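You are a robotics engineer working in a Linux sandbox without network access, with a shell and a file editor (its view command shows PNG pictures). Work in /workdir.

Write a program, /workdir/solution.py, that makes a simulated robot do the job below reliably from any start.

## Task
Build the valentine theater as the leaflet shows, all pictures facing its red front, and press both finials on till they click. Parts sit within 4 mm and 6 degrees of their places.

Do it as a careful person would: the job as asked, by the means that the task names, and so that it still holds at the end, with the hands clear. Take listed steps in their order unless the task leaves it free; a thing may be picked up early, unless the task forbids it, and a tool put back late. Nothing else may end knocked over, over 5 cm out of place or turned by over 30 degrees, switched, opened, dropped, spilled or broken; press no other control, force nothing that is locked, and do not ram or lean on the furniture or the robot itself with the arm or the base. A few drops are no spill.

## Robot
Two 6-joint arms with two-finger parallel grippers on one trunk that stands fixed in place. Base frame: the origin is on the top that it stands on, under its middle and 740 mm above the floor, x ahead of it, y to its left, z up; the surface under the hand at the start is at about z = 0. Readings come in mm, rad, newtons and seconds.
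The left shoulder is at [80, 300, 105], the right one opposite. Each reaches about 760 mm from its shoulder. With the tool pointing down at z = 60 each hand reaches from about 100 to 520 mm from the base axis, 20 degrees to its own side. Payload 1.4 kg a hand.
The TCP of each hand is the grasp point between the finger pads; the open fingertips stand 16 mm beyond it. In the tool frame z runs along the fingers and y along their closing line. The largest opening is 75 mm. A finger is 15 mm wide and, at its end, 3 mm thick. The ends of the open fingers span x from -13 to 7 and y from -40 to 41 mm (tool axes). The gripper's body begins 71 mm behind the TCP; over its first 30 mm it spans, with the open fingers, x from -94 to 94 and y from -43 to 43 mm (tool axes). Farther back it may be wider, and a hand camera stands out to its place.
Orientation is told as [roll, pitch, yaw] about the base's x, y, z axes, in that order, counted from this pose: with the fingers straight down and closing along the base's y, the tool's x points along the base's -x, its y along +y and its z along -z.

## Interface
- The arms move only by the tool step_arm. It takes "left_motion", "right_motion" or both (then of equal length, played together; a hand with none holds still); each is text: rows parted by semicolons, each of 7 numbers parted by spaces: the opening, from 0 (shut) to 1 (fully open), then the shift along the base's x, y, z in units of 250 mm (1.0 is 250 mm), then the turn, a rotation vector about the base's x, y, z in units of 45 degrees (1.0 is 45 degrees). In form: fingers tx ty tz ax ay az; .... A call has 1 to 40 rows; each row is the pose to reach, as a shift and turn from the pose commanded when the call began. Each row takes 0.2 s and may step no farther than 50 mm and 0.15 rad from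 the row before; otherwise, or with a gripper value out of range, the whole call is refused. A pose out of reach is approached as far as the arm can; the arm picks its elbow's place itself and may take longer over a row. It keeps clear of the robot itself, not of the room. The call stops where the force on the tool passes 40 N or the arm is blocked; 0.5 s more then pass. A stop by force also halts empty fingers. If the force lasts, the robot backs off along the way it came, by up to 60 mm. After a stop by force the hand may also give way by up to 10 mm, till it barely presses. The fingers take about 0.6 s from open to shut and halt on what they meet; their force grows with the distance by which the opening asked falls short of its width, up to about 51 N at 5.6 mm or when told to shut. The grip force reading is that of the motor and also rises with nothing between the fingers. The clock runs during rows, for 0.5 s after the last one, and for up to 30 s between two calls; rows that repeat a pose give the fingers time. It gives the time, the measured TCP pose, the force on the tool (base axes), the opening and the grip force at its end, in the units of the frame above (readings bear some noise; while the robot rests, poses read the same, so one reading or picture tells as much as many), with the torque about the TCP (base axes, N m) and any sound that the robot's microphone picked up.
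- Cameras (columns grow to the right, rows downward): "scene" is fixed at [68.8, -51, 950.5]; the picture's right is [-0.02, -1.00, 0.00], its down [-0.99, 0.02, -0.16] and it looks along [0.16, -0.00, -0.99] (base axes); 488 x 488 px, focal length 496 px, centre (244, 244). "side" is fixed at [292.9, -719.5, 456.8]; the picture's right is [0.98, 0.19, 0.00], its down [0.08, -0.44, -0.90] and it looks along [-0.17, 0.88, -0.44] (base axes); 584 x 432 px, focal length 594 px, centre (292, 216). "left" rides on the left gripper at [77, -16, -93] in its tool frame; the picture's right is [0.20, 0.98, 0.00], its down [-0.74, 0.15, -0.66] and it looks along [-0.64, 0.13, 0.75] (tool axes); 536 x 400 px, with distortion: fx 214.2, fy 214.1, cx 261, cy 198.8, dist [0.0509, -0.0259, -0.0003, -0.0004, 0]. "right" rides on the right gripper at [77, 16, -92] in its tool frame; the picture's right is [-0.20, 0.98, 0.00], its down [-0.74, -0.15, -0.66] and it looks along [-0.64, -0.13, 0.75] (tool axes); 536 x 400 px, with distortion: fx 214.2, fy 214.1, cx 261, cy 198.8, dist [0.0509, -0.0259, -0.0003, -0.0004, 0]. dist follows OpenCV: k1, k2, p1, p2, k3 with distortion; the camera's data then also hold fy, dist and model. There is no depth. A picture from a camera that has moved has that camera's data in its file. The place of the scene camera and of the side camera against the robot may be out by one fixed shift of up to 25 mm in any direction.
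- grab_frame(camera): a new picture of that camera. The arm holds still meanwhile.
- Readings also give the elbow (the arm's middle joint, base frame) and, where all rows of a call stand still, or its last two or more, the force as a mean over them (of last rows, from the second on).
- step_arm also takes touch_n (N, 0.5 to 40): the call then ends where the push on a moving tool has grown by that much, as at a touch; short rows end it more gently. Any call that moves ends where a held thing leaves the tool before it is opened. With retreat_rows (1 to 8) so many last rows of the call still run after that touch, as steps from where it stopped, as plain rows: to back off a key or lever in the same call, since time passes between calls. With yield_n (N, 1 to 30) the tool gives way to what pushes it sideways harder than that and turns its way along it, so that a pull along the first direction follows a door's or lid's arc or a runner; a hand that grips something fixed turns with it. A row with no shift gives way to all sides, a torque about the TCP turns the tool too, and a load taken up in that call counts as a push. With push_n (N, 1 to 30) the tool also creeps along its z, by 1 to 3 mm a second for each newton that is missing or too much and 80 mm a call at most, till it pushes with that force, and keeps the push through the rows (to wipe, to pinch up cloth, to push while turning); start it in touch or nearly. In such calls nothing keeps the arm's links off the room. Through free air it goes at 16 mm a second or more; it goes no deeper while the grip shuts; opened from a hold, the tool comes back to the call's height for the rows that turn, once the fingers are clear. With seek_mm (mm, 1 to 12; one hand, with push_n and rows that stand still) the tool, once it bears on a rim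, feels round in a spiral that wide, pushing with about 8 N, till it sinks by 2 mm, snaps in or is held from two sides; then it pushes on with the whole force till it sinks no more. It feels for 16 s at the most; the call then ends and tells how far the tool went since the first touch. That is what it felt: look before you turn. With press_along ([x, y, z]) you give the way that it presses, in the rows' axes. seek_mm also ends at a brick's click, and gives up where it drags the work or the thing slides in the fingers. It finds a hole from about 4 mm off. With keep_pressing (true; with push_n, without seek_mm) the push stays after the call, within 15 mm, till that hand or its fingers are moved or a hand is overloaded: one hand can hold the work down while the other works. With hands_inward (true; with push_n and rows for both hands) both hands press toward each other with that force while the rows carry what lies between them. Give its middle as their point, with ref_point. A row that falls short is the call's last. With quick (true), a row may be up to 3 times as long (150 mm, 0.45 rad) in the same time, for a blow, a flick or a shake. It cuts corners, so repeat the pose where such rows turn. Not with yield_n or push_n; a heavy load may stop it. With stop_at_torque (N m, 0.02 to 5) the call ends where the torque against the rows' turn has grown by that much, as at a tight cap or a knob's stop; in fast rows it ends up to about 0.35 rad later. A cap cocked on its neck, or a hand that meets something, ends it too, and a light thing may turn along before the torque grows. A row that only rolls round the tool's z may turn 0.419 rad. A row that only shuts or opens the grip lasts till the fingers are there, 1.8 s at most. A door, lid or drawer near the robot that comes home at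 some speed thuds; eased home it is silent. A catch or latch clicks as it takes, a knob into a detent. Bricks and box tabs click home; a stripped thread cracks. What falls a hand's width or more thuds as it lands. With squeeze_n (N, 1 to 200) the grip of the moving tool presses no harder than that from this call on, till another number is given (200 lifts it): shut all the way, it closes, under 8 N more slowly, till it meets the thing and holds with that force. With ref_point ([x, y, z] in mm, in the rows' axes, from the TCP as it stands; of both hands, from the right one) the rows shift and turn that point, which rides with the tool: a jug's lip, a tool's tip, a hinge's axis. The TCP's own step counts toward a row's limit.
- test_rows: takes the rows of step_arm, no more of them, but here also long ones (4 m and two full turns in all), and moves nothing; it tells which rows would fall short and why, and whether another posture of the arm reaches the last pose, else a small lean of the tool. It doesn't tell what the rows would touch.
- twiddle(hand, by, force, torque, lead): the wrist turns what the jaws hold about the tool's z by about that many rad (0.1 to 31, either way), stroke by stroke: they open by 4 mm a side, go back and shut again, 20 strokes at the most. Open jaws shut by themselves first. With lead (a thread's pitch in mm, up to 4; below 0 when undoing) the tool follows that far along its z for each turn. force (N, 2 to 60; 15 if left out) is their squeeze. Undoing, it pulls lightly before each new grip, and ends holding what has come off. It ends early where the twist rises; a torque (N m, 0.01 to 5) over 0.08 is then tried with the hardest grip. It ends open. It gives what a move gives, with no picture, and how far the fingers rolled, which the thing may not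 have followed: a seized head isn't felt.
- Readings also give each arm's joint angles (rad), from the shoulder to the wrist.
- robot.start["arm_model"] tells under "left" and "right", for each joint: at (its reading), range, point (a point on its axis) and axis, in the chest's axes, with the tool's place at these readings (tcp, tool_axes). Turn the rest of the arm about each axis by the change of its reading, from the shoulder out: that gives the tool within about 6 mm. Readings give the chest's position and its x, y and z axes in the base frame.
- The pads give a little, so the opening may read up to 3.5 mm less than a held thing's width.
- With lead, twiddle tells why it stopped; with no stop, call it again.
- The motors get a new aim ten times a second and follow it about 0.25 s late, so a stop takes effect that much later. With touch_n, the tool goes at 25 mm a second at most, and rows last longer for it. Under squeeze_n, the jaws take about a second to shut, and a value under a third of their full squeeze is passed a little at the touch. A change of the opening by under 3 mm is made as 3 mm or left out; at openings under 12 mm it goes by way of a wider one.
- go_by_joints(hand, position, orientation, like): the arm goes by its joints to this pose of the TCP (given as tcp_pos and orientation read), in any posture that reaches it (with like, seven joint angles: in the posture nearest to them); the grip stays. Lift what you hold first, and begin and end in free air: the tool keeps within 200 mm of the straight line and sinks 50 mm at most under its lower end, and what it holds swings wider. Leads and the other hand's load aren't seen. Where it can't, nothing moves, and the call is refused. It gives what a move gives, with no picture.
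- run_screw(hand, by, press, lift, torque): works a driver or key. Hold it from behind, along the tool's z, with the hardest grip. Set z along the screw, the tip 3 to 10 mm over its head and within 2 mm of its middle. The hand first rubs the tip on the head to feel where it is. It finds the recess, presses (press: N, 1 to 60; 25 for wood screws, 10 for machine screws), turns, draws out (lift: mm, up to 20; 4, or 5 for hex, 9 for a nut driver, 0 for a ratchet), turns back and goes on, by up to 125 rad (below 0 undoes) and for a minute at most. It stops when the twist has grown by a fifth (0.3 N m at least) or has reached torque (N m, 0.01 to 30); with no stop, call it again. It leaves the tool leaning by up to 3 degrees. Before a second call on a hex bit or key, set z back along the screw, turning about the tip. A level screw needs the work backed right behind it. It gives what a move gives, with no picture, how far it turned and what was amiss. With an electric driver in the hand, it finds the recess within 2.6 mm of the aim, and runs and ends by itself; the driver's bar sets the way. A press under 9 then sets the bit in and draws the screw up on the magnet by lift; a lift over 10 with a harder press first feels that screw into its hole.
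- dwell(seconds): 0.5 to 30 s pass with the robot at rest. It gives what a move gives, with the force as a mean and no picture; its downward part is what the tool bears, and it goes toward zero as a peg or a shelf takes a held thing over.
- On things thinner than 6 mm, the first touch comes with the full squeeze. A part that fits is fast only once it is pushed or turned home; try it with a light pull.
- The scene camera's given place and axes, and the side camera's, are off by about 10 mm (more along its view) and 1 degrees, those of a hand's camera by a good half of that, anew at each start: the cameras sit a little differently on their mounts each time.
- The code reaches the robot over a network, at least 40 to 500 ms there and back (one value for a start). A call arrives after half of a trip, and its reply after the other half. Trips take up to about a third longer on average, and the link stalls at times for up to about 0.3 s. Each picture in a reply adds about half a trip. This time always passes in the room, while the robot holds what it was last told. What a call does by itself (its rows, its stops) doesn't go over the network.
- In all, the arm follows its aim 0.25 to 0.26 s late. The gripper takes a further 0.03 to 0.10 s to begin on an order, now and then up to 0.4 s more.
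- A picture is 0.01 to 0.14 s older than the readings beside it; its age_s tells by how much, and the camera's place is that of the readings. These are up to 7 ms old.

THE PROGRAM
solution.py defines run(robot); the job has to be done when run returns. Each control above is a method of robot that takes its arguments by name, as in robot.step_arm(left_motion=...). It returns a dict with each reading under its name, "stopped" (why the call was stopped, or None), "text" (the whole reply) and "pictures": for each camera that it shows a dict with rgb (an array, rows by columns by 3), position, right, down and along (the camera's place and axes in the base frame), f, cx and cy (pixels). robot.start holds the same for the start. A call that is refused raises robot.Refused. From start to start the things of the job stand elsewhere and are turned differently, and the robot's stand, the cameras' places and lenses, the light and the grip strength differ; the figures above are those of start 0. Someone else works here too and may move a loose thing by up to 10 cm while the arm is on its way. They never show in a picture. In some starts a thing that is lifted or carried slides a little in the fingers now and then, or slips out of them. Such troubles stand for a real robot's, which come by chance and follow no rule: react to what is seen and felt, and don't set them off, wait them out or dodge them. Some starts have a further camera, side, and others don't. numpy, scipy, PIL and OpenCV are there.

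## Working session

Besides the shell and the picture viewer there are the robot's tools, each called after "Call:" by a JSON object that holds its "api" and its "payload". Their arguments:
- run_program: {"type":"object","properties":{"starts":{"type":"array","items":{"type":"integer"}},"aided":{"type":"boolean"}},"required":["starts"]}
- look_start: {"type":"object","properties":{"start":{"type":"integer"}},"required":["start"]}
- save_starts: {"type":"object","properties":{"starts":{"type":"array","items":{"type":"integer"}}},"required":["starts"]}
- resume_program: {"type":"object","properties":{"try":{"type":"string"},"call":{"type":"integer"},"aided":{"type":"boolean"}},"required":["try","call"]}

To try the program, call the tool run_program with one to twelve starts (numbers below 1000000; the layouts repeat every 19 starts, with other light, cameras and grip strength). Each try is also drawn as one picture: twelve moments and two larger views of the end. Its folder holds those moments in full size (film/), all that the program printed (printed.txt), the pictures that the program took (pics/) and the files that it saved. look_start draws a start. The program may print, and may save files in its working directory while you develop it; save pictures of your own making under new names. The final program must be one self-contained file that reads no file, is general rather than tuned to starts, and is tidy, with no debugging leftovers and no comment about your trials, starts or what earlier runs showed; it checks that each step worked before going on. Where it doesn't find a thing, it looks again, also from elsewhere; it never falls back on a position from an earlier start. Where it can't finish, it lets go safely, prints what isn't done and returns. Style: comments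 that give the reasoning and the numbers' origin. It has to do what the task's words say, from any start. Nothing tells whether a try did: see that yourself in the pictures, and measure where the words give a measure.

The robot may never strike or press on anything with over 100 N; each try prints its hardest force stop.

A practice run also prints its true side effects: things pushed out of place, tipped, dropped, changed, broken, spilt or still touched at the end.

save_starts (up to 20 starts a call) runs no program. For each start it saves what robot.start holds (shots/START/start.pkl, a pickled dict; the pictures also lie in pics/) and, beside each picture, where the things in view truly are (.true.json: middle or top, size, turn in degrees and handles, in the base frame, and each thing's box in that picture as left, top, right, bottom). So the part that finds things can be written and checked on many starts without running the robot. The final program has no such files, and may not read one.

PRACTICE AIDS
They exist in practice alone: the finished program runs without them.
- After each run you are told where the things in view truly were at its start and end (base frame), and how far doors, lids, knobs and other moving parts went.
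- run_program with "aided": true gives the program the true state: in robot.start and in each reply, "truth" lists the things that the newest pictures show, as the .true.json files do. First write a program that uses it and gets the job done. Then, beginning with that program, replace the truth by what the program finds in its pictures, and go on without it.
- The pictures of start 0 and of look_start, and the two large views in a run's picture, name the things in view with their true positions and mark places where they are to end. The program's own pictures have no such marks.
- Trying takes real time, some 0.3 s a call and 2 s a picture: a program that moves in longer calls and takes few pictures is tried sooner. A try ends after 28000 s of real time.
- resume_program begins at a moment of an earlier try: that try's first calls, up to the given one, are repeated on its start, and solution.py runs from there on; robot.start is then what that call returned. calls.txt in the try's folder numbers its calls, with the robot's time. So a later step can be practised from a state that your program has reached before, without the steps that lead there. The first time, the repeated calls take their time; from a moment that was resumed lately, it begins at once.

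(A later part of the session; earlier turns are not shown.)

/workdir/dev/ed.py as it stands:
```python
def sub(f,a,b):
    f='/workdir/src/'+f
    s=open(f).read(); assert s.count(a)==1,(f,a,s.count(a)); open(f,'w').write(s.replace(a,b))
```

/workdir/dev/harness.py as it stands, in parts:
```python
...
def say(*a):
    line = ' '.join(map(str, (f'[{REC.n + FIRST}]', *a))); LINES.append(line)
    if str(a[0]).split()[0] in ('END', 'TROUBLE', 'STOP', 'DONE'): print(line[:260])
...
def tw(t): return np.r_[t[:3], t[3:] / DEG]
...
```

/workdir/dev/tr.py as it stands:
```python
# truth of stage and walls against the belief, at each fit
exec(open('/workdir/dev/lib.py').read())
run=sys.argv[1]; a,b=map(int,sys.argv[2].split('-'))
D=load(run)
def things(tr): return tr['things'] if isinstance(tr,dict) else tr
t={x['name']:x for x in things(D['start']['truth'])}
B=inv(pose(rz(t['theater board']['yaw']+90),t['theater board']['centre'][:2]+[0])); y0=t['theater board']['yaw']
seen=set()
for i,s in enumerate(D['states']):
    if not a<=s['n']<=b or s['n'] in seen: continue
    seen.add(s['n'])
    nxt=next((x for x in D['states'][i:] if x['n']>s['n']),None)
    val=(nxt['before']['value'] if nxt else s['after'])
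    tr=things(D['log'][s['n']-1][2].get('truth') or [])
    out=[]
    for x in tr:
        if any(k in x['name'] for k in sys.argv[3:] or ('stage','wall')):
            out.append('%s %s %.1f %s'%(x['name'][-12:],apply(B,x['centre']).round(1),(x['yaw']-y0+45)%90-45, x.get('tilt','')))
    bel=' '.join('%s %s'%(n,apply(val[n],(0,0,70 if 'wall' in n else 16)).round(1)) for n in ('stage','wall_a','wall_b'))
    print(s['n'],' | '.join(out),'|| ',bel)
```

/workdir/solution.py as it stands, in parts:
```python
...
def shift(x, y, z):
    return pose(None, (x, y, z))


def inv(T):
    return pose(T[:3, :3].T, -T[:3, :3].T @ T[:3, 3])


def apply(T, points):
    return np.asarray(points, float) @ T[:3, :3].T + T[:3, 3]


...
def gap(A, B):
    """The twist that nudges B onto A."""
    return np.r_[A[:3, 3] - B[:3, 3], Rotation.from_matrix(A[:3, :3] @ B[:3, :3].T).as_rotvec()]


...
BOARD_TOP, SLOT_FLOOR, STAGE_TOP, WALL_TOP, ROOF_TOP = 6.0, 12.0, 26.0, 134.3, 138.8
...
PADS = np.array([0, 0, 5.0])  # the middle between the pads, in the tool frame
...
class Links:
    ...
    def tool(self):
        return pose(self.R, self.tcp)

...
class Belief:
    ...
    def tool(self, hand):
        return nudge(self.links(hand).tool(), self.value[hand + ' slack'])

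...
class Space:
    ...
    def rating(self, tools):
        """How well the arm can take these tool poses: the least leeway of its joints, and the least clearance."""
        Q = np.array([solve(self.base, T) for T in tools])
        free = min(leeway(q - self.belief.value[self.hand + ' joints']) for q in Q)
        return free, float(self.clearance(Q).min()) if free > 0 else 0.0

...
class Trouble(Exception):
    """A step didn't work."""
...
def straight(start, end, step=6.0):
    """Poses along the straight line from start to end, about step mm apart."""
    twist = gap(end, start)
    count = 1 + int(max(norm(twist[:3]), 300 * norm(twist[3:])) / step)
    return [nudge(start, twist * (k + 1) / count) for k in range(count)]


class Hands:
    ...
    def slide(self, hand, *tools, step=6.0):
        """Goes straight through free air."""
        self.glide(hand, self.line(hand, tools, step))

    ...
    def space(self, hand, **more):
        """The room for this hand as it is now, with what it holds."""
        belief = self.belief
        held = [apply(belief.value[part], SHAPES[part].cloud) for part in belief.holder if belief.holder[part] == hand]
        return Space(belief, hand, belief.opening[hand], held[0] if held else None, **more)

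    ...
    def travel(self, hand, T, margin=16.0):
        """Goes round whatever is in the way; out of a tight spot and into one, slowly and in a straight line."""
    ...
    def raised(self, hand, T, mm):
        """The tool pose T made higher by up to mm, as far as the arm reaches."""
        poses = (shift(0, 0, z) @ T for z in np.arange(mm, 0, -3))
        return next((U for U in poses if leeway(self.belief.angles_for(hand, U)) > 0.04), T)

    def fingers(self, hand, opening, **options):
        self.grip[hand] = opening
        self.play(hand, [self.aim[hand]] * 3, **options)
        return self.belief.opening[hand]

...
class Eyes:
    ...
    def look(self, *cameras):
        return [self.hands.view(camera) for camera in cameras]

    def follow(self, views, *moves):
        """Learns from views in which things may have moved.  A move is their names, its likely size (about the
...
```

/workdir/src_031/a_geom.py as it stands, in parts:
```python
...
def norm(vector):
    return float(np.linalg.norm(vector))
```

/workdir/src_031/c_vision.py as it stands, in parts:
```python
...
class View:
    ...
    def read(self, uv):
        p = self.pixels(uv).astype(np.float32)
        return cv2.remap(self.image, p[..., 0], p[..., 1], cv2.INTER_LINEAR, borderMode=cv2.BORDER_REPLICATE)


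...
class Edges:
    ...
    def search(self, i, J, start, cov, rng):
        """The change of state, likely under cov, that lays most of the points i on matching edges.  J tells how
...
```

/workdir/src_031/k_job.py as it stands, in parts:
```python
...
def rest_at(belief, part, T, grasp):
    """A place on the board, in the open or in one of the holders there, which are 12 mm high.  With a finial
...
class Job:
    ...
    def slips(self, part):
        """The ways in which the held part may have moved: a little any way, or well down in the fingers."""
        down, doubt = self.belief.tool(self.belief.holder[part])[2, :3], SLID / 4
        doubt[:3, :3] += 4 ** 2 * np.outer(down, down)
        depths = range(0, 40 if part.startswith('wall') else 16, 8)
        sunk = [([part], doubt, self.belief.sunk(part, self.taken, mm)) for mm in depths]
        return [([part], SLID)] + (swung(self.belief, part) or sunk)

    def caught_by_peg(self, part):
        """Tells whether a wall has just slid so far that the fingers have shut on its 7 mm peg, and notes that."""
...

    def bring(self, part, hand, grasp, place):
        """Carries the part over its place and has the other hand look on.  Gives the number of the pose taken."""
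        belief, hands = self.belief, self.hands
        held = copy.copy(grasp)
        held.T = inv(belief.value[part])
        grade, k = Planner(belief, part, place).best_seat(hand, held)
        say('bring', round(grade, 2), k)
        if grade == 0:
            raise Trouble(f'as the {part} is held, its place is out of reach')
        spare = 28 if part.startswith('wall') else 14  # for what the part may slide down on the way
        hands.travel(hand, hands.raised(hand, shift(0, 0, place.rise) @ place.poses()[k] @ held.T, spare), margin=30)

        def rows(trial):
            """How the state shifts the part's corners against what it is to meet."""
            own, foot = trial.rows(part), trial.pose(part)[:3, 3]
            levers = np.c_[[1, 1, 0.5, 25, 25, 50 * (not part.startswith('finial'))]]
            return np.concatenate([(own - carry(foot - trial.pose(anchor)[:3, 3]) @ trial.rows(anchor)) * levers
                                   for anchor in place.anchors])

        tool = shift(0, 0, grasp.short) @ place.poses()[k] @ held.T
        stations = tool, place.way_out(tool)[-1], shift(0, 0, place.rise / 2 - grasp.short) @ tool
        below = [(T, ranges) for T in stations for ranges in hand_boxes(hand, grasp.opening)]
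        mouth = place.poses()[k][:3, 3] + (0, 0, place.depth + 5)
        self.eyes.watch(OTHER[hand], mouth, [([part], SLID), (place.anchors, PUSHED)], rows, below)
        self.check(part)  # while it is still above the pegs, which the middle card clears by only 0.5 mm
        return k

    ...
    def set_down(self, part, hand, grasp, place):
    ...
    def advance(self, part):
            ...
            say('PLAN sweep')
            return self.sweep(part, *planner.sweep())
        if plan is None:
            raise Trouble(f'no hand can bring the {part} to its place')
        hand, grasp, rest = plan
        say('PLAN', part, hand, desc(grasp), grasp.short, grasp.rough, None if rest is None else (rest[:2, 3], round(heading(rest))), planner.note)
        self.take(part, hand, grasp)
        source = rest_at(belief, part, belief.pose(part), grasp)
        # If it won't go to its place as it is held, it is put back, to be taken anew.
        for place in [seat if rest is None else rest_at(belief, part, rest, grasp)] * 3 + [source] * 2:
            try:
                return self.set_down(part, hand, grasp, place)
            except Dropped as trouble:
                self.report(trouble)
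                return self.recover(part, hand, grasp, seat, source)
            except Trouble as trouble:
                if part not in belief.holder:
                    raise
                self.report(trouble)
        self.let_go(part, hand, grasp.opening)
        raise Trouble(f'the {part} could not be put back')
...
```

```bash
cd /workdir; cat dev/calls.py; for r in 030_start132:36-44 032_start132:38-45 029_start132:36-44; do echo == $r; python3 dev/calls.py ${r%:*} ${r#*:} | cut -c1-220; done; grep -n -i "trouble\|STOP\|heard" runs/020_start88/said.txt | head -5;  grep -n -i "lifted\|trouble\|STOP\|heard" runs/015_start33/said.txt | head -8; head -20 runs/030_start132/said.txt | cut -c1-200
```

```text
exec(open('/workdir/dev/lib.py').read())
D=load(sys.argv[1]); f=D.get('first',0)
ns=[]
for a in sys.argv[2:]: ns+=range(int(a.split('-')[0]),int(a.split('-')[-1])+1)
for n in ns:
    name,kw,r=D['log'][n-f-1]
    if name=='grab_frame': print(n,'look',kw['camera']); continue
    h='left' if 'left_motion' in kw else 'right'
    print(n,h,kw[h+'_motion'].count(';')+1,'t',round(r['time'],1),np.array(r[h+'_tcp_pos']),np.round(np.array(r[h+'_orientation'])/DEG),'w',r[h+'_gripper_width'],r[h+'_grasp_force'],'F',r[h+'_ft_force'],r[h+'_torque'],[(k,r[k]) for k in r if k not in D['start'] and k!='text' and 'mean' not in k and 'allow' not in k], r['stopped'] or '')
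== 030_start132:36-44
36 right 32 t 120.3 [433.   43.  143.3] [  1. -50.  90.] w 5.8 59.0 F [1.2, -3.1, 11.8] [-0.1, 0.07, 0.02] [] 
37 left 40 t 130.8 [288.6   0.4 228.9] [  2. -42. -46.] w 75.0 0.1 F [0.2, 0.3, 0.6] [-0.01, -0.04, -0.01] [] 
38 left 5 t 132.6 [269.9  11.3 172.4] [  2. -32. -47.] w 75.0 0.1 F [0.9, -0.9, 0.3] [-0.04, 0.0, 0.01] [] 
39 look left
40 look right
41 right 3 t 139.9 [432.4  45.1 145.3] [  1. -51.  91.] w 5.8 58.8 F [-1.4, -1.5, -0.5] [0.07, -0.03, 0.0] [] 
42 right 3 t 141.3 [432.5  45.2 144.8] [  1. -50.  91.] w 5.8 59.3 F [-2.0, -0.7, 3.7] [0.07, 0.03, 0.06] [] 
43 right 3 t 142.6 [432.2  43.9 143.4] [  2. -49.  91.] w 5.8 58.8 F [-0.8, -1.7, 8.6] [0.15, -0.03, -0.03] [] 
44 right 4 t 144.2 [429.9  40.4 146.7] [  3. -48.  90.] w 5.8 59.1 F [2.2, 0.7, 1.1] [0.1, 0.03, 0.02] [] 
== 032_start132:38-45
38 left 3 t 118.5 [365.5 139.2  97.3] [ -1. -30.  -0.] w 12.4 58.9 F [0.8, -1.0, 0.1] [0.03, -0.08, -0.03] [] 
39 left 6 t 120.4 [364.8 138.4 128.5] [ -1. -30.  -0.] w 12.4 58.9 F [-0.6, 1.0, -1.6] [-0.03, -0.05, -0.06] [] 
40 look left
41 left 28 t 130.2 [421.6 -24.3 147.1] [  3. -34. -98.] w 5.8 59.3 F [1.2, -2.5, 4.4] [0.01, -0.04, -0.02] [] 
42 right 28 t 139.0 [274.4   5.4 160.9] [ -7. -38.  28.] w 75.0 0.0 F [-1.0, 0.8, 0.4] [-0.01, -0.02, 0.03] [] 
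43 look left
44 look right
45 left 4 t 149.8 [421.2 -24.4 159. ] [  2. -34. -98.] w 5.8 58.6 F [-1.9, 0.8, -1.1] [-0.06, -0.02, -0.01] [] 
== 029_start132:36-44
26:[68] STOP stopped stopped in row 17 (right hand): the held thing left the tool; the commanded pose is now the measured one
27:[68] trouble a part slipped out of the right hand
10:[30] lifted 22 [  0.5 214. ] [ 3.09 -1.86 -5.15 -0.14  3.11 -0.06] 5.7
25:[70] lifted 10 [  0.3 106. ] [ 0.31  0.14  0.71  0.19 -0.2   0.59] 12.5
51:[167] lifted 22 [  0.66 196.  ] [-0.67  0.23 -0.97 -0.02 -0.02 -0.04] 12.5
65:[214] lifted 22 [  0.39 104.  ] [ 0.06 -0.26 -0.08  0.06 -0.01 -0.06] 2.1
79:[268] lifted 26 [  0.35 108.  ] [ 0.56 -0.49 -0.61  0.02  0.31 -0.17] 2.0
94:[323] lifted 26 [  0.37 100.  ] [-0.29  0.12  0.57  0.49 -0.27  0.48] 2.1
108:[383] lifted 22 [ 0.51 59.  ] [ 0.21 -0.24  0.05 -0.1   0.06 -0.26] 2.4
127:[456] lifted 26 [ 0.55 99.  ] [ 0.57 -0.03 -0.28 -0.08  0.19  0.02] 2.0
[22] spot roof scene camera 0.96 [-88.4 200.    6. ] 0 
[22] spot finial_a scene camera 0.82 [ -75. -125.    6.] 0 
[22] spot finial_b scene camera 0.81 [-127.23 -125.      6.  ] 0 
[22] mark wall_a
[22] PLAN wall_a right hd0 t50 at(0, 0, 98) 0 False (array([128.25,  53.99]), 92) (3.12, 1)
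[25] approach wall_a [  0.43 108.  ] [-0.05 -0.23  0.06 -0.03  0.    0.12]
[28] approach wall_a [ 0.57 97.  ] [-0.07 -0.09  0.01 -0.03  0.04  0.04]
[33] width 12.4 58.9 [0.1, 0.8, 0.0] [ 0.17  0.01  0.41  0.18 -0.07  0.26]
[35] lifted 26 [  0.11 106.  ] [-0.11 -1.27  0.48  0.81 -0.26 -0.16] 5.8
[35] bring 2 0
[36] watch 40 (np.float64(0.83), array([-124.05,   83.43,  205.62]))
[40] check [  0.12 136.  ] moved [-2.04  0.14  1.07 -0.01 -1.04  0.16] since taken [-2.15 -1.13  1.56]
[40] mark wall_a over
[43] EARLY 42.2 [-0.8, -1.7, 8.6]
[46] check [  0.09 180.  ] moved [-2.54  0.49  0.56 -0.52 -0.85 -0.22] since taken [15.02  0.23 17.49]
[48] EARLY 20.4 [2.5, -0.2, 6.8]
[51] check [  0.27 154.  ] moved [ 10.38   7.45 -25.88  -2.63  11.79   1.56] since taken [40.76  7.8   4.99]
[56] check [  0.22 182.  ] moved [ 0.   -0.28  0.42 -0.26 -0.15 -0.27] since taken [40.76  7.51  5.41]
[56] hover [-0.  0.  0.] off [-1.39 -0.24 -1.86  0.19  0.09  0.44]
[64] feel True [(4.8, 0.8, -2.4), (4.0, 1.5, -0.9), (2.6, 1.6, -0.9), (0.9, 1.4, 0.4), (0.5, 2.5, 1.4), (0.0, 3.5, 2.2), (-0.3, 4.7, 2.1), (-0.8, 5.7, 3.7)] max 3.7 [ 2.2   6.71 -0.77  1.52 -0.47  0.4Traceback (most recent call last):
  File "/workdir/dev/calls.py", line 2, in <module>
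    D=load(sys.argv[1]); f=D.get('first',0)
  File "<string>", line 26, in load
FileNotFoundError: [Errno 2] No such file or directory: '/workdir/runs/029_start132/log.pkl'
```

```bash
cd /workdir; python3 dev/calls.py 030_start132 33-36 | cut -c1-200; python3 dev/tr.py 030_start132 25-41 wall | cut -c1-220; echo; python3 dev/tr.py 032_start132 36-45 wall | cut -c1-220; echo; python3 dev/calls.py 015_start33 28-33 | cut -c1-200;  python3 dev/tr.py 015_start33 25-36 wall | cut -c1-220; echo; python3 dev/calls.py 020_start88 64-68 | cut -c1-260; grep -n "PLAN\|lifted\|width" runs/020_start88/said.txt | head -8; python3 dev/tr.py 020_start88 60-72 wall | cut -c1-220
```

```text
33 right 3 t 107.3 [371.6 132.4 107.6] [ -4. -50.   2.] w 12.4 58.9 F [0.1, 0.8, 0.0] [-0.01, 0.07, -0.07] [] 
34 right 7 t 109.5 [371.  133.2 145.2] [ -3. -50.   1.] w 5.8 59.4 F [1.2, 1.6, -1.0] [0.0, 0.03, 0.04] [] 
35 look right
36 right 32 t 120.3 [433.   43.  143.3] [  1. -50.  90.] w 5.8 59.0 F [1.2, -3.1, 11.8] [-0.1, 0.07, 0.02] [] 
25 ed side wall [ 72. 150.  76.] 0.0 0 | ed side wall [ 72. 230.  76.] 0.0 0 ||  stage [ 0.1  0.  16. ] wall_a [ 72.2 149.8  76.1] wall_b [ 72.2 230.   76. ]
28 ed side wall [ 72. 150.  76.] 0.0 0 | ed side wall [ 72. 230.  76.] 0.0 0 ||  stage [ 0.1  0.1 16. ] wall_a [21.7  0.  23.3] wall_b [ 72.2 230.   76. ]
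35 ed side wall [ 70. 149.  76.] 0.0 1 | ed side wall [ 72. 230.  76.] 0.0 0 ||  stage [ 0.1  0.1 16. ] wall_a [21.8 -0.5 23.6] wall_b [ 72.2 230.   76. ]
40 ed side wall [140.  49.  86.] 18.0 10 | ed side wall [ 72. 230.  76.] 0.0 0 ||  stage [ 0.1  0.2 16. ] wall_a [40.3  0.4 39.1] wall_b [ 72.1 230.   76. ]

36 ed side wall [ 72. 150.  76.] 0.0 0 | ed side wall [ 72. 230.  76.] 0.0 0 ||  stage [ 0.1  0.1 16.1] wall_a [ 7.5 -0.  17.1] wall_b [ 72.5 230.1  76.1]
40 ed side wall [ 72. 150. 107.] 0.0 0 | ed side wall [ 72. 230.  76.] 0.0 0 ||  stage [ 0.1  0.1 16.1] wall_a [35.8 -2.7 62.8] wall_b [ 72.4 230.1  76.1]
44 ed side wall [129.  27.  97.] -7.0 53 | ed side wall [ 72. 230.  76.] 0.0 0 ||  stage [ 0.1  0.2 16. ] wall_a [35.6  5.5 61.9] wall_b [ 72.3 230.1  76.1]

28 left 3 t 83.8 [412.7 240.5 115. ] [ -1. -60.   1.] w 12.5 54.2 F [-0.7, -0.3, -0.1] [-0.02, -0.03, -0.02] [] 
29 left 6 t 85.7 [411.  240.2 146. ] [ -1. -59.   1.] w 5.7 53.9 F [0.9, -0.5, 0.1] [-0.03, -0.03, -0.04] [] 
30 look left
31 left 32 t 96.1 [467.4  51.8 145. ] [ -1. -64. -98.] w 5.7 54.1 F [-2.6, 0.5, -1.0] [0.01, -0.02, 0.01] [] 
32 right 26 t 103.4 [309.8  43.1 127.3] [ 10. -24.  47.] w 75.0 0.0 F [0.0, -0.6, 0.7] [0.0, 0.04, -0.02] [] 
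33 left 1 t 104.2 [467.   51.3 144.7] [ -0. -64. -98.] w 5.7 54.0 F [1.3, 2.1, 3.5] [0.12, -0.03, 0.02] [] 
26 ed side wall [ 72. 150.  76.] 0.0 0 | ed side wall [ 72. 230.  76.] 0.0 0 ||  stage [ 0.1 -0.2 16.1] wall_a [30.3  0.  23.2] wall_b [ 72.4 230.   75.9]
30 ed side wall [ 66. 149.  77.] 0.0 1 | ed side wall [ 72. 230.  76.] 0.0 0 ||  stage [ 0.1 -0.2 16.1] wall_a [54.2 -2.1 32.1] wall_b [ 72.4 230.   75.9]

64 right 3 t 157.5 [474.8   3.2 116.7] [ -1. -33.  79.] w 34.3 0.1 F [1.9, 1.6, 1.1] [0.02, -0.01, 0.03] [] 
65 right 3 t 158.9 [474.2   3.3 117.8] [ -1. -33.  79.] w 12.5 52.5 F [-1.1, -1.0, 0.0] [0.02, 0.01, 0.02] [] 
66 right 4 t 160.3 [473.5   3.  141.3] [ -1. -33.  78.] w 12.5 53.1 F [2.7, 0.5, -0.5] [0.0, 0.0, 0.01] [] 
67 look right
68 right 29 t 166.6 [383.9  58.  191.9] [  7. -26.   5.] w 0.0 38.6 F [-1.3, -0.5, -0.6] [-0.02, -0.01, 0.03] [('stopped in row 17 (right hand)', 'the held thing left the tool; the commanded pose is now the measured one')] stopped in row 17 (right hand): the h
5:[21] PLAN wall_a left hd0 t60 at(0, 0, 98) 0 False (array([131.05, -37.49]), -102) (3.16, 1)
8:[27] width 12.5 53.0 [-0.3, 0.6, -0.3] [-0.45  0.09  0.4  -0.05  0.06 -0.  ]
9:[29] lifted 22 [  0.64 202.  ] [ 0.06  0.82 -0.16 -0.16  0.05  0.36] 12.5
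20:[56] PLAN wall_a right hd180 t30 at(0, 0, 98) 0 False None 3.16
23:[65] width 12.5 52.5 [-1.1, -1.0, 0.0] [ 0.35  0.22  0.26 -0.19  0.2  -0.02]
24:[67] lifted 10 [  0.38 125.  ] [ 0.55 -0.37  0.89  0.15 -0.13  0.04] 12.5
63 ed side wall [131. -37.  76.] -11.0 0 | ed side wall [ 72. 230.  76.] 0.0 0 ||  stage [ 0.3 -0.2 16.1] wall_a [14.1  0.  29.6] wall_b [ 72.  229.7  76.1]
67 ed side wall [130. -38.  99.] -11.0 0 | ed side wall [ 72. 230.  76.] 0.0 0 ||  stage [ 0.3 -0.2 16.1] wall_a [40.2 13.6 99.6] wall_b [ 72.  229.7  76.1]
```

```bash
cd /workdir; cat dev/widths.py | head -20; cat > dev/slid.py <<'E'
import glob,re,sys,numpy as np
for d in sorted(glob.glob('/workdir/runs/0[123]*')):
    try: L=open(d+'/said.txt').read().splitlines()
    except: continue
    part=None; n=0; out=[]; last=0
    for l in L:
        m=re.search(r'PLAN (\w+) (\w+) (\S+ \S+ at\(.*?\))',l)
        if m: part=m.group(1); g=m.group(3); n+=1; last=0
        m=re.search(r'lifted \d+ \[.*?\] \[(.*?)\]',l)
        if m:
            v=np.array(m.group(1).split(),float)[:3]
            if np.linalg.norm(v)>4: out.append(f'#{n} {part} lift {np.linalg.norm(v):.0f}')
        m=re.search(r'check .*? moved \[(.*?)\]',l)
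        if m:
            v=np.array(m.group(1).split(),float)[:3]
            if np.linalg.norm(v)>4 and not part.startswith('finial'): out.append(f'#{n} {part} chk {np.linalg.norm(v):.0f}')
        if 'slipped' in l: out.append(f'#{n} {part} OUT')
        if 'EARLY' in l: out.append(f'#{n} {part} early '+l.split()[2])
    if out: print(d[-13:], '; '.join(out[:7]))
E
python3 dev/slid.py; grep -h "PLAN wall" runs/032*/said.txt runs/023*/said.txt | awk '{print $3,$4,$6,$7,$8,$9}' | sort | uniq -c | sort -rn | head -30
```

```text
# changes of the opening while the grip is shut
import sys,glob,pickle,re,numpy as np
for r in sys.argv[1:]:
  for d in sorted(glob.glob(f'/workdir/runs/{r}*/log.pkl')):
    D=pickle.load(open(d,'rb')); plans=[(int(l.split()[0][1:-1]),l.split()[2]) for l in open(d.replace('log.pkl','said.txt')) if ' PLAN ' in l]
    last={}
    for n,(name,kw,q) in enumerate(D['log'],1):
        if name!='step_arm': continue
        h='left' if 'left_motion' in kw else 'right'
        if float(kw[h+'_motion'].split()[0])>0: last.pop(h,None); continue
        w=q[h+'_gripper_width']
        if h in last and abs(w-last[h])>1.5: print(d.split('/')[-2],n,[p for m,p in plans if m<n][-1],last[h],'->',w,'rows',kw[h+'_motion'].count(';')+1)
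        last[h]=w
s/013_start29 #2 wall_a lift 4
s/013_start33 #12 roof lift 8
s/013_start36 #2 wall_a lift 4; #13 roof OUT
s/015_start14 #6 green chk 5
s/015_start23 #4 blue chk 6; #6 green chk 6
s/015_start27 #2 wall_a chk 10; #9 roof chk 10; #10 finial_a lift 6
s/015_start33 #1 wall_a lift 6; #1 wall_a early 27.4; #1 wall_a chk 9; #7 pink chk 6
s/015_start36 #7 green lift 5; #13 cat chk 6
s/015_start37 #13 cat chk 5
s/016_start21 #12 cat chk 6
s/016_start38 #6 green lift 5
s/016_start39 #6 green early 10.4; #6 green chk 7; #6 green chk 16; #6 green chk 16; #6 green chk 15; #6 green chk 12
s/016_start40 #12 cat chk 4
s/016_start43 #4 blue chk 11; #7 pink lift 6; #9 roof chk 6
s/016_start50 #3 wall_b chk 10
s/016_start54 #9 roof chk 6
s/017_start55 #8 green chk 4; #11 green chk 5
s/017_start56 #7 pink chk 6
s/017_start57 #11 finial_b lift 5
s/017_start58 #2 wall_a chk 7; #3 wall_b lift 21; #7 pink chk 8; #13 cat chk 5
s/017_start61 #7 green lift 8; #7 green chk 5; #8 green chk 8
s/017_start62 #9 roof lift 10
s/017_start64 #1 wall_a chk 15; #7 green chk 4; #8 green chk 6; #9 pink chk 6
s/019_start61 #2 wall_a chk 4; #8 pink chk 5
s/019_start67 #2 wall_a chk 5
s/019_start68 #2 wall_a chk 7; #3 wall_b lift 5
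s/019_start70 #2 wall_a lift 20; #4 blue chk 11
s/019_start74 #3 wall_b lift 4; #4 blue chk 6
s/020_start72 #8 curtain chk 5
s/020_start76 #1 wall_a chk 7; #2 wall_a chk 7
s/020_start77 #2 wall_a chk 6
s/020_start80 #1 wall_a chk 8; #9 roof OUT
s/020_start81 #2 wall_a chk 4
s/020_start83 #3 wall_b chk 5
s/020_start88 #2 wall_a OUT
/021_start100 #2 wall_a chk 6
/021_start103 #10 finial_a lift 5
/021_start107 #1 wall_a chk 6; #10 finial_a OUT
/023_start113 #6 green chk 4
/023_start117 #6 green chk 5
/023_start121 #8 curtain chk 6
/030_start132 #1 wall_a early 42.2; #1 wall_a early 20.4; #1 wall_a chk 29
/032_start127 #7 pink chk 5
/032_start132 #1 wall_a chk 17
/032_start134 #4 blue chk 5
/032_start136 #12 cat chk 4
/032_start140 #7 pink chk 6
/032_start142 #13 cat chk 5
     25 wall_a left t30 at(0, 0, 84)
     22 wall_b left t30 at(0, 0, 84)
     16 wall_a right t30 at(0, 0, 84)
      5 wall_a left t40 at(0, 0, 84)
      4 wall_a right t40 at(0, 0, 84)
      1 wall_b left t40 at(0, 0, 84)
      1 wall_a right t50 at(0, 0, 98)
      1 wall_a right t30 at(20, 0, 84)
      1 wall_a left t50 at(0, 0, 98)
      1 wall_a left t10 at(0, 0, 84)
```

```bash
cd /workdir; cat > /tmp/e1.py <<'E'
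exec(open('/workdir/dev/ed.py').read())
sub('k_job.py','''        depths = range(0, 40 if part.startswith('wall') else 16, 8)''','''        depths = range(0, 48 if part.startswith('wall') else 16, 8)''')
sub('k_job.py','''    def bring(self, part, hand, grasp, place):''','''    def ferry(self, part, hand, T):
        """Carries a wall to over the tool pose T, if there is a straight way, and tells so.  A toppled wall is too
        wide for the fingers.  So it goes level, 18 mm above the stage, with a look after each short stretch: if it
        slips, it comes down still between the fingers, and isn't dragged along."""
        belief, hands, held = self.belief, self.hands, self.belief.value[part]
        start, end = (shift(0, 0, STAGE_TOP + 18 - (U @ held)[2, 3]) @ U for U in (belief.tool(hand), T))
        free, clear = hands.space(hand).rating(straight(start, end))
        say('ferry', round(free, 2), round(clear, 1))
        if free < 0.04 or clear < 10:
            return False
        for U in [start] + straight(start, end, 45):
            hands.slide(hand, U, step=12)
            self.caught_by_peg(part)
            self.eyes.follow(self.eyes.look(hand), *self.slips(part))
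            say('ferried', np.round(self.eyes.fits[part], 2), tw(gap(belief.value[part], held)), belief.opening[hand])
            if norm(gap(belief.value[part], held)[:3]) > 8:
                raise Trouble(f'the {part} has slid in the fingers')
        return True

    def bring(self, part, hand, grasp, place):''')
sub('k_job.py','''        spare = 28 if part.startswith('wall') else 14  # for what the part may slide down on the way
        hands.travel(hand, hands.raised(hand, shift(0, 0, place.rise) @ place.poses()[k] @ held.T, spare), margin=30)
''','''        over = shift(0, 0, place.rise) @ place.poses()[k] @ held.T
        if not (part.startswith('wall') and self.ferry(part, hand, over)):
            hands.travel(hand, hands.raised(hand, over, 14), margin=30)  # higher by what it may slide down on the way
''')
sub('k_job.py','''        # If it won't go to its place as it is held, it is put back, to be taken anew.
        for place in [seat if rest is None else rest_at(belief, part, rest, grasp)] * 3 + [source] * 2:
            try:
                return self.set_down(part, hand, grasp, place)
''','''        goal = seat if rest is None else rest_at(belief, part, rest, grasp)
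        for attempt in range(5):
            # If it won't go to its place as it is held, or hangs by its top edge, it is put back, to be taken anew.
            back = attempt > 2 or part.startswith('wall') and apply(inv(belief.value[part]), PADS)[2] > 114
            try:
                return self.set_down(part, hand, grasp, source if back else goal)
''')
E
python3 /tmp/e1.py; cat > dev/walls.py <<'E'
STEPS = STEPS[:2]
CAP = 420
E
python3 dev/build.py dev/harness.py dev/full.py dev/walls.py; python3 -c "import ast;ast.parse(open('/workdir/solution.py').read())"
```

```text
(no output)
```

Call:
{"api": "run_program", "payload": {"starts": [132,88,33,58], "aided": true}}

```text
start 132: the program ran to its end; ended at 482 s after 212 calls; force stops 0; side effects: none; picture: runs/033_start132/film.png
truly, at the start (base frame, mm): grooved side wall middle [367.0, 140.0, 76.0], turned -90.0 degrees; grooved side wall middle [367.0, 220.0, 76.0], turned -90.0 degrees; red scenery card middle [343.0, -205.0, 60.0], turned -90.0 degrees; pink scenery card middle [267.0, -205.0, 60.0], turned -90.0 degrees; green scenery card middle [419.0, -205.0, 60.0], turned -90.0 degrees; yellow scenery card middle [305.0, -205.0, 60.0], turned -90.0 degrees; blue scenery card middle [384.0, -205.0, 60.0], turned -90.0 degrees; theater roof middle [207.0, 190.0, 17.0], turned -90.0 degrees; gold heart crest middle [195.0, -272.0, 35.0], turned -90.0 degrees; cat actor figure middle [195.0, -198.0, 43.0], turned -90.0 degrees; gold finial middle [220.0, -135.0, 23.0], turned -90.0 degrees; gold finial middle [168.0, -135.0, 23.0], turned -90.0 degrees; tea towel middle [293.0, 427.0, 22.0], its own corners [[429.0, 441.0, 1.0], [309.0, 489.0, 1.0], [166.0, 343.0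, 1.0], [273.0, 480.0, 30.0]], 20% lying open; theater stage middle [293.0, -10.0, 16.0], turned -90.0 degrees; theater board middle [295.0, -10.0, 10.0], turned -90.0 degrees; theater leaflet middle [560.0, -10.0, 133.0], turned -90.0 degrees
truly, at the end (base frame, mm): grooved side wall middle [305.0, -73.0, 82.0], turned 90.0 degrees; grooved side wall middle [305.0, 53.0, 82.0], turned -90.0 degrees; red scenery card middle [342.0, -205.0, 60.0], turned -90.0 degrees; pink scenery card middle [267.0, -205.0, 60.0], turned -90.0 degrees; green scenery card middle [419.0, -205.0, 60.0], turned -90.0 degrees; yellow scenery card middle [305.0, -205.0, 60.0], turned -90.0 degrees; blue scenery card middle [384.0, -205.0, 60.0], turned -90.0 degrees; theater roof middle [207.0, 190.0, 17.0], turned -90.0 degrees; gold heart crest middle [195.0, -272.0, 35.0], turned -90.0 degrees; cat actor figure middle [195.0, -198.0, 43.0], turned -90.0 degrees; gold finial middle [220.0, -135.0, 23.0], turned -90.0 degrees; gold finial middle [168.0, -135.0, 23.0], turned -90.0 degrees; tea towel middle [293.0, 427.0, 22.0], its own corners [[429.0, 441.0, 1.0], [309.0, 489.0, 1.0], [166.0, 343.0, 1.0], [273.0, 480.0, 30.0]], 20% lying open
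The theater is built.

start 88: the program ran to its end; ended at 428 s after 212 calls; force stops 0; side effects: none; picture: runs/033_start88/film.png
truly, at the start (base frame, mm): grooved side wall middle [417.0, 190.0, 76.0], turned -90.0 degrees; grooved side wall middle [417.0, 270.0, 76.0], turned -90.0 degrees; red scenery card middle [393.0, -155.0, 60.0], turned -90.0 degrees; pink scenery card middle [317.0, -155.0, 60.0], turned -90.0 degrees; green scenery card middle [469.0, -155.0, 60.0], turned -90.0 degrees; yellow scenery card middle [355.0, -155.0, 60.0], turned -90.0 degrees; blue scenery card middle [434.0, -155.0, 60.0], turned -90.0 degrees; theater roof middle [257.0, 240.0, 17.0], turned -90.0 degrees; gold heart crest middle [245.0, -222.0, 35.0], turned -90.0 degrees; cat actor figure middle [245.0, -148.0, 43.0], turned -90.0 degrees; gold finial middle [270.0, -85.0, 23.0], turned -90.0 degrees; gold finial middle [218.0, -85.0, 23.0], turned -90.0 degrees; tea towel middle [343.0, 477.0, 22.0], its own corners [[479.0, 491.0, 1.0], [359.0, 539.0, 1.0], [216.0, 393.0, 1.0], [323.0, 530.0, 30.0]], 20% lying open; theater stage middle [343.0, 40.0, 16.0], turned -90.0 degrees; theater board middle [345.0, 40.0, 10.0], turned -90.0 degrees; theater leaflet middle [610.0, 40.0, 133.0], turned -90.0 degrees
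truly, at the end (base frame, mm): grooved side wall middle [355.0, -23.0, 82.0], turned 90.0 degrees; grooved side wall middle [355.0, 104.0, 82.0], turned -90.0 degrees; red scenery card middle [393.0, -155.0, 60.0], turned -90.0 degrees; pink scenery card middle [317.0, -155.0, 60.0], turned -90.0 degrees; green scenery card middle [469.0, -155.0, 60.0], turned -90.0 degrees; yellow scenery card middle [355.0, -155.0, 60.0], turned -90.0 degrees; blue scenery card middle [434.0, -155.0, 60.0], turned -90.0 degrees; theater roof middle [257.0, 240.0, 17.0], turned -90.0 degrees; gold heart crest middle [245.0, -222.0, 35.0], turned -90.0 degrees; cat actor figure middle [245.0, -148.0, 43.0], turned -90.0 degrees; gold finial middle [270.0, -85.0, 23.0], turned -90.0 degrees; gold finial middle [218.0, -85.0, 23.0], turned -90.0 degrees; tea towel middle [343.0, 477.0, 22.0], its own corners [[479.0, 491.0, 1.0], [359.0, 539.0, 1.0], [216.0, 393.0, 1.0], [323.0, 530.0, 30.0]], 20% lying open
The theater is built.

start 33: the program ran to its end; ended at 455 s after 213 calls; force stops 0; side effects: none; picture: runs/033_start33/film.png
truly, at the start (base frame, mm): grooved side wall middle [417.0, 240.0, 76.0], turned -90.0 degrees; grooved side wall middle [417.0, 320.0, 76.0], turned -90.0 degrees; red scenery card middle [393.0, -105.0, 60.0], turned -90.0 degrees; pink scenery card middle [317.0, -105.0, 60.0], turned -90.0 degrees; green scenery card middle [469.0, -105.0, 60.0], turned -90.0 degrees; yellow scenery card middle [355.0, -105.0, 60.0], turned -90.0 degrees; blue scenery card middle [434.0, -105.0, 60.0], turned -90.0 degrees; theater roof middle [257.0, 290.0, 17.0], turned -90.0 degrees; gold heart crest middle [245.0, -172.0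, 35.0], turned -90.0 degrees; cat actor figure middle [245.0, -98.0, 43.0], turned -90.0 degrees; gold finial middle [270.0, -35.0, 23.0], turned -90.0 degrees; gold finial middle [218.0, -35.0, 23.0], turned -90.0 degrees; theater stage middle [343.0, 90.0, 16.0], turned -90.0 degrees; theater board middle [345.0, 90.0, 10.0], turned -90.0 degrees; tea towel middle [343.0, 527.0, 22.0], its own corners [[479.0, 541.0, 1.0], [359.0, 589.0, 1.0], [216.0, 443.0, 1.0], [323.0, 580.0, 30.0]], 20% lying open; theater leaflet middle [610.0, 90.0, 133.0], turned -90.0 degrees
truly, at the end (base frame, mm): grooved side wall middle [355.0, 27.0, 82.0], turned 90.0 degrees; grooved side wall middle [355.0, 154.0, 82.0], turned -90.0 degrees; red scenery card middle [393.0, -105.0, 60.0], turned -90.0 degrees; pink scenery card middle [317.0, -105.0, 60.0], turned -90.0 degrees; green scenery card middle [469.0, -105.0, 60.0], turned -90.0 degrees; yellow scenery card middle [355.0, -105.0, 60.0], turned -90.0 degrees; blue scenery card middle [434.0, -105.0, 60.0], turned -90.0 degrees; theater roof middle [257.0, 290.0, 17.0], turned -90.0 degrees; gold heart crest middle [245.0, -172.0, 35.0], turned -90.0 degrees; cat actor figure middle [245.0, -98.0, 43.0], turned -90.0 degrees; gold finial middle [270.0, -35.0, 23.0], turned -90.0 degrees; gold finial middle [218.0, -35.0, 23.0], turned -90.0 degrees; tea towel middle [343.0, 527.0, 22.0], its own corners [[479.0, 541.0, 1.0], [359.0, 589.0, 1.0], [216.0, 443.0, 1.0], [323.0, 580.0, 30.0]], 20% lying open
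The theater is built.

start 58: the program ran to its end; ended at 488 s after 219 calls; force stops 0; side effects: none; picture: runs/033_start58/film.png
truly, at the start (base frame, mm): grooved side wall middle [417.0, 190.0, 76.0], turned -90.0 degrees; grooved side wall middle [417.0, 270.0, 76.0], turned -90.0 degrees; red scenery card middle [393.0, -155.0, 60.0], turned -90.0 degrees; pink scenery card middle [317.0, -155.0, 60.0], turned -90.0 degrees; green scenery card middle [470.0, -155.0, 60.0], turned -90.0 degrees; yellow scenery card middle [355.0, -155.0, 60.0], turned -90.0 degrees; blue scenery card middle [434.0, -155.0, 60.0], turned -90.0 degrees; theater roof middle [235.0, 289.0, 17.0], turned -24.0 degrees; gold heart crest middle [245.0, -222.0, 35.0], turned -90.0 degrees; cat actor figure middle [245.0, -148.0, 43.0], turned -90.0 degrees; gold finial middle [288.0, -99.0, 16.0], turned -139.0 degrees; gold finial middle [218.0, -85.0, 23.0], turned -90.0 degrees; tea towel middle [343.0, 477.0, 22.0], its own corners [[479.0, 491.0, 1.0], [359.0, 539.0, 1.0], [216.0, 393.0, 1.0], [323.0, 530.0, 30.0]], 20% lying open; theater stage middle [343.0, 40.0, 16.0], turned -90.0 degrees; theater board middle [345.0, 40.0, 10.0], turned -90.0 degrees; theater leaflet middle [611.0, 31.0, 133.0], turned -90.0 degrees
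truly, at the end (base frame, mm): grooved side wall middle [355.0, -24.0, 82.0], turned 90.0 degrees; grooved side wall middle [355.0, 103.0, 82.0], turned -90.0 degrees; red scenery card middle [393.0, -155.0, 60.0], turned -90.0 degrees; pink scenery card middle [317.0, -155.0, 60.0], turned -90.0 degrees; green scenery card middle [469.0, -155.0, 60.0], turned -90.0 degrees; yellow scenery card middle [355.0, -155.0, 60.0], turned -90.0 degrees; blue scenery card middle [434.0, -155.0, 60.0], turned -90.0 degrees; theater roof middle [235.0, 289.0, 17.0], turned -24.0 degrees; gold heart crest middle [245.0, -222.0, 35.0], turned -90.0 degrees; cat actor figure middle [245.0, -148.0, 43.0], turned -90.0 degrees; gold finial middle [288.0, -99.0, 16.0], turned -139.0 degrees; gold finial middle [218.0, -85.0, 23.0], turned -90.0 degrees; tea towel middle [343.0, 477.0, 22.0], its own corners [[479.0, 491.0, 1.0], [359.0, 539.0, 1.0], [216.0, 393.0, 1.0], [323.0, 530.0, 30.0]], 20% lying open
The theater is built.
```

```bash
cd /workdir; for s in 132 88; do echo == $s; grep -v "feel\|watch\|mark\|spot\|approach\|hover" runs/033_start$s/said.txt | cut -c1-150 | head -64; done
```

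```text
== 132
[29] PLAN wall_a left hd0 t30 at(0, 0, 84) 0 False (array([-130.67,  -28.64]), -81) (3.38, 1)
[36] width 12.4 58.8 [-0.3, 0.3, -0.7] [ 0.08  0.34 -0.64 -0.05  0.09 -0.02]
[38] lifted 22 [  0.68 228.  ] [-0.77  0.24 -0.59 -0.01  0.03  0.17] 12.4
[38] bring 2 0
[38] ferry 0.68 17.7
[40] ferried [  0.68 229.  ] [-0.18  0.03  0.09  0.03 -0.03  0.05] 12.4
[42] ferried [  0.7 225. ] [-0.14  0.06  0.04  0.01 -0.05  0.04] 12.4
[44] ferried [  0.68 235.  ] [-0.06  0.06  0.1   0.03 -0.    0.05] 12.4
[46] ferried [  0.62 265.  ] [0.09 0.07 0.17 0.05 0.06 0.08] 12.4
[48] ferried [  0.67 252.  ] [-0.02  0.09  0.06  0.05  0.09  0.07] 12.4
[50] ferried [  0.65 256.  ] [0.08 0.09 0.22 0.08 0.09 0.09] 12.4
[52] ferried [  0.62 271.  ] [0.13 0.09 0.22 0.08 0.12 0.07] 12.4
[54] ferried [  0.6 280. ] [0.03 0.07 0.12 0.11 0.14 0.06] 12.4
[56] ferried [  0.6 269. ] [-0.04  0.05  0.15  0.15  0.11  0.08] 12.4
[58] ferried [  0.61 251.  ] [-0.1   0.06  0.15  0.15  0.08  0.09] 12.4
[60] ferried [  0.66 241.  ] [-0.24  0.1   0.2   0.15  0.01  0.12] 12.4
[63] check [  0.69 398.  ] moved [ 0.34 -0.08 -0.13  0.02  0.07 -0.01] since taken [-0.67  0.26 -0.52]
[74] check [  0.69 382.  ] moved [ 0.13 -0.   -0.05  0.    0.05  0.01] since taken [-0.54  0.26 -0.57]
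[84] left wall_a [  0.65 446.  ] [-0.65  1.42  0.1  -0.14 -0.04  0.14]
[88] PLAN wall_a right hd180 t30 at(0, 0, 84) 0 False None 3.38
[96] width 12.4 59.3 [0.8, 0.9, 1.3] [ 0.68  0.21 -0.37  0.07 -0.07  0.03]
[98] lifted 14 [  0.56 187.  ] [-1.05  0.46 -0.17 -0.4  -0.27  0.05] 12.4
[98] bring 2 0
[98] ferry 0.52 17.9
[100] ferried [  0.57 189.  ] [ 0.03 -0.03  0.09 -0.01  0.04  0.  ] 12.4
[102] ferried [  0.58 192.  ] [-0.03 -0.05  0.14 -0.01  0.02 -0.04] 12.4
[104] ferried [  0.56 202.  ] [-0.08 -0.09  0.12  0.   -0.   -0.09] 12.4
[106] ferried [  0.55 211.  ] [-0.16 -0.13  0.12  0.01 -0.04 -0.13] 12.4
[108] ferried [  0.57 223.  ] [-0.12 -0.15  0.13  0.02 -0.02 -0.15] 12.4
[110] ferried [  0.59 227.  ] [-0.16 -0.2   0.14  0.04 -0.04 -0.17] 12.4
[112] ferried [  0.56 228.  ] [-0.11 -0.22  0.18  0.04 -0.05 -0.19] 12.4
[114] ferried [  0.54 230.  ] [ 0.02 -0.26  0.13  0.08  0.01 -0.18] 12.4
[116] ferried [  0.5 226. ] [ 0.19 -0.31  0.1   0.11  0.09 -0.17] 12.4
[118] ferried [  0.51 205.  ] [ 0.1  -0.33  0.08  0.13  0.02 -0.17] 12.4
[120] ferried [  0.47 204.  ] [-0.   -0.38  0.06  0.16 -0.05 -0.17] 12.4
[122] ferried [  0.49 208.  ] [-0.04 -0.37  0.03  0.16 -0.11 -0.16] 12.4
[124] ferried [  0.54 209.  ] [-0.05 -0.35  0.02  0.16 -0.12 -0.13] 12.4
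[127] check [  0.68 551.  ] moved [ 0.57 -0.01 -0.27  0.03  0.26  0.01] since taken [-0.54  0.1  -0.42]
[131] check [  0.68 532.  ] moved [ 0.15 -0.07 -0.12  0.06  0.08  0.01] since taken [-0.38  0.03 -0.54]
[156] left wall_a [  0.66 507.  ] [ 0.2  -0.15  0.41 -0.02 -0.17 -0.09]
[156] cpu 111
[159] PLAN wall_b left hd0 t30 at(0, 0, 84) 0 False None 3.38
[167] width 12.4 59.4 [0.6, -0.5, 1.0] [-0.57 -0.43  0.38 -0.04 -0.04 -0.18]
[169] lifted 22 [  0.7 210. ] [-0.31 -0.33 -0.8   0.38 -0.08  0.01] 12.4
[169] bring 2 0
[169] ferry 0.54 18.0
[171] ferried [  0.71 211.  ] [-0.1   0.04 -0.02 -0.01 -0.06  0.03] 12.4
[173] ferried [  0.7 227. ] [-0.27  0.1   0.09  0.01 -0.04  0.1 ] 12.4
[175] ferried [  0.67 224.  ] [-0.36  0.16  0.17  0.01 -0.05  0.14] 12.4
[177] ferried [  0.7 223. ] [-0.44  0.19  0.18  0.02 -0.06  0.19] 12.4
[179] ferried [  0.69 242.  ] [-0.41  0.24  0.25  0.   -0.04  0.19] 12.4
[182] check [  0.71 383.  ] moved [ 0.05  0.08 -0.03 -0.02  0.08  0.05] since taken [-0.67 -0.   -0.58]
[186] check [  0.7 404. ] moved [ 0.08  0.06 -0.01  0.01  0.17  0.04] since taken [-0.59  0.05 -0.59]
[210] left wall_b [  0.7 379. ] [ 0.44  0.01  0.45  0.01 -0.22  0.03]
[210] cpu 148
[210] cpu 148
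[210] cpu 148
== 88
[29] PLAN wall_a left hd0 t30 at(0, 0, 84) 0 False (array([-128.4 ,    9.43]), -87) (3.38, 4)
[36] width 12.5 53.5 [-0.5, -1.4, 1.2] [ 0.9   0.47  0.37 -0.13  0.17  0.15]
[38] lifted 22 [  0.57 188.  ] [-0.59  0.21 -1.04 -0.22 -0.02 -0.21] 12.5
[38] bring 2 0
[38] ferry 0.63 17.3
[40] ferried [  0.57 188.  ] [ 0.03  0.05 -0.03 -0.02  0.04 -0.  ] 12.5
[42] ferried [  0.59 196.  ] [-0.13  0.14 -0.   -0.05  0.01  0.01] 12.5
[44] ferried [  0.54 235.  ] [-0.39  0.19  0.21 -0.04  0.06  0.02] 12.5
[46] ferried [  0.6 205. ] [-0.47  0.19  0.28 -0.    0.08  0.05] 12.5
[48] ferried [  0.59 209.  ] [-0.54  0.19  0.36  0.02  0.09  0.06] 12.5
[50] ferried [  0.56 218.  ] [-0.43  0.17  0.4   0.05  0.14  0.08] 12.5
[52] ferried [  0.6 225. ] [-0.5   0.18  0.36  0.06  0.13  0.09] 12.5
[54] ferried [  0.56 235.  ] [-0.7   0.18  0.39  0.08  0.02  0.1 ] 12.5
[56] ferried [  0.58 240.  ] [-0.72  0.15  0.4   0.12  0.01  0.12] 12.5
[58] ferried [  0.57 233.  ] [-0.69  0.12  0.46  0.16  0.04  0.16] 12.5
[60] ferried [  0.57 221.  ] [-0.77  0.14  0.45  0.16  0.01  0.18] 12.5
[62] ferried [  0.59 210.  ] [-0.8   0.18  0.5   0.14  0.02  0.22] 12.5
[65] check [  0.73 410.  ] moved [ 0.44 -0.05 -0.2   0.02  0.13  0.04] since taken [-0.95  0.35 -0.74]
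[76] check [  0.7 392. ] moved [ 0.   -0.06 -0.    0.05 -0.01  0.05] since taken [-0.95  0.28 -0.74]
[86] left wall_a [  0.69 415.  ] [ 0.51 -0.04  0.27 -0.25  0.04 -0.22]
[89] PLAN wall_a right hd180 t30 at(0, 0, 84) 0 False None 3.38
[97] width 12.5 52.7 [0.3, 0.8, 1.1] [ 0.52 -0.24 -0.17  0.03  0.06  0.13]
[99] lifted 14 [  0.38 131.  ] [-1.41 -0.26 -0.86  0.11 -0.02 -0.25] 12.5
[99] bring 2 0
[99] ferry 0.57 17.6
[101] ferried [  0.39 132.  ] [-0.33 -0.03  0.18 -0.03 -0.02 -0.06] 12.5
[103] ferried [  0.42 135.  ] [-0.53 -0.07  0.29 -0.04 -0.05 -0.09] 12.5
[105] ferried [  0.41 137.  ] [-0.6  -0.11  0.35 -0.03 -0.05 -0.08] 12.5
[107] ferried [  0.41 152.  ] [-0.58 -0.19  0.37 -0.   -0.02 -0.07] 12.5
[109] ferried [  0.47 166.  ] [-0.53 -0.22  0.36  0.02  0.01 -0.04] 12.5
[111] ferried [  0.46 168.  ] [-0.4  -0.19  0.35  0.01  0.08 -0.  ] 12.5
[113] ferried [  0.45 171.  ] [-0.44 -0.14  0.31 -0.02  0.08  0.02] 12.5
[115] ferried [  0.47 170.  ] [-0.39 -0.16  0.28  0.    0.06  0.07] 12.5
[117] ferried [  0.43 168.  ] [-0.36 -0.16  0.24 -0.    0.05  0.09] 12.5
[119] ferried [  0.35 169.  ] [-0.36 -0.14  0.24 -0.02  0.05  0.1 ] 12.5
[121] ferried [  0.33 156.  ] [-0.42 -0.15  0.24 -0.02 -0.01  0.13] 12.5
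[123] ferried [  0.42 153.  ] [-0.48  0.03  0.25 -0.11 -0.07  0.18] 12.5
[126] check [  0.66 433.  ] moved [ 0.82  0.04 -0.41  0.02  0.27  0.07] since taken [-1.07 -0.19 -1.02]
[130] check [  0.68 489.  ] moved [-0.12 -0.1   0.01  0.05 -0.07 -0.04] since taken [-1.19 -0.29 -1.01]
[155] left wall_a [  0.68 425.  ] [ 0.09 -0.    0.42 -0.01 -0.11 -0.11]
[155] cpu 108
[158] PLAN wall_b left hd0 t30 at(0, 0, 84) 0 False None 3.38
[167] width 12.5 52.9 [1.0, -0.7, 1.5] [ 0.31  0.57  0.32 -0.13  0.11 -0.01]
[169] lifted 22 [  0.6 190. ] [ 0.11 -0.38 -0.66  0.36  0.16 -0.12] 12.5
[169] bring 2 0
[169] ferry 0.62 17.9
[171] ferried [  0.61 189.  ] [ 0.05  0.05 -0.03 -0.03 -0.   -0.01] 12.5
[173] ferried [  0.59 203.  ] [-0.1   0.1   0.02 -0.04 -0.02  0.02] 12.5
[175] ferried [  0.5 193. ] [-0.14  0.21  0.09 -0.05 -0.12  0.1 ] 12.5
[177] ferried [  0.53 192.  ] [-0.22  0.31  0.28 -0.08 -0.23  0.14] 12.5
[179] ferried [  0.5 225. ] [-0.09  0.28  0.47 -0.06 -0.21  0.14] 12.5
[182] WIDE wall_b 9 [  0.61 399.  ] [  0.67 400.  ] [ 0.24  0.19 -2.6   0.2  -0.33  0.03]
[182] check [  0.67 400.  ] moved [ 1.57  0.18  2.62 -0.16 -0.2   0.09] since taken [1.59 0.08 2.43]
[185] check [  0.67 435.  ] moved [-0.06 -0.02  0.05  0.04  0.04  0.02] since taken [1.53 0.06 2.47]
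[210] left wall_b [  0.66 362.  ] [ 0.04  0.06  0.4   0.02 -0.1  -0.  ]
[210] cpu 144
[210] cpu 144
[210] cpu 144
```

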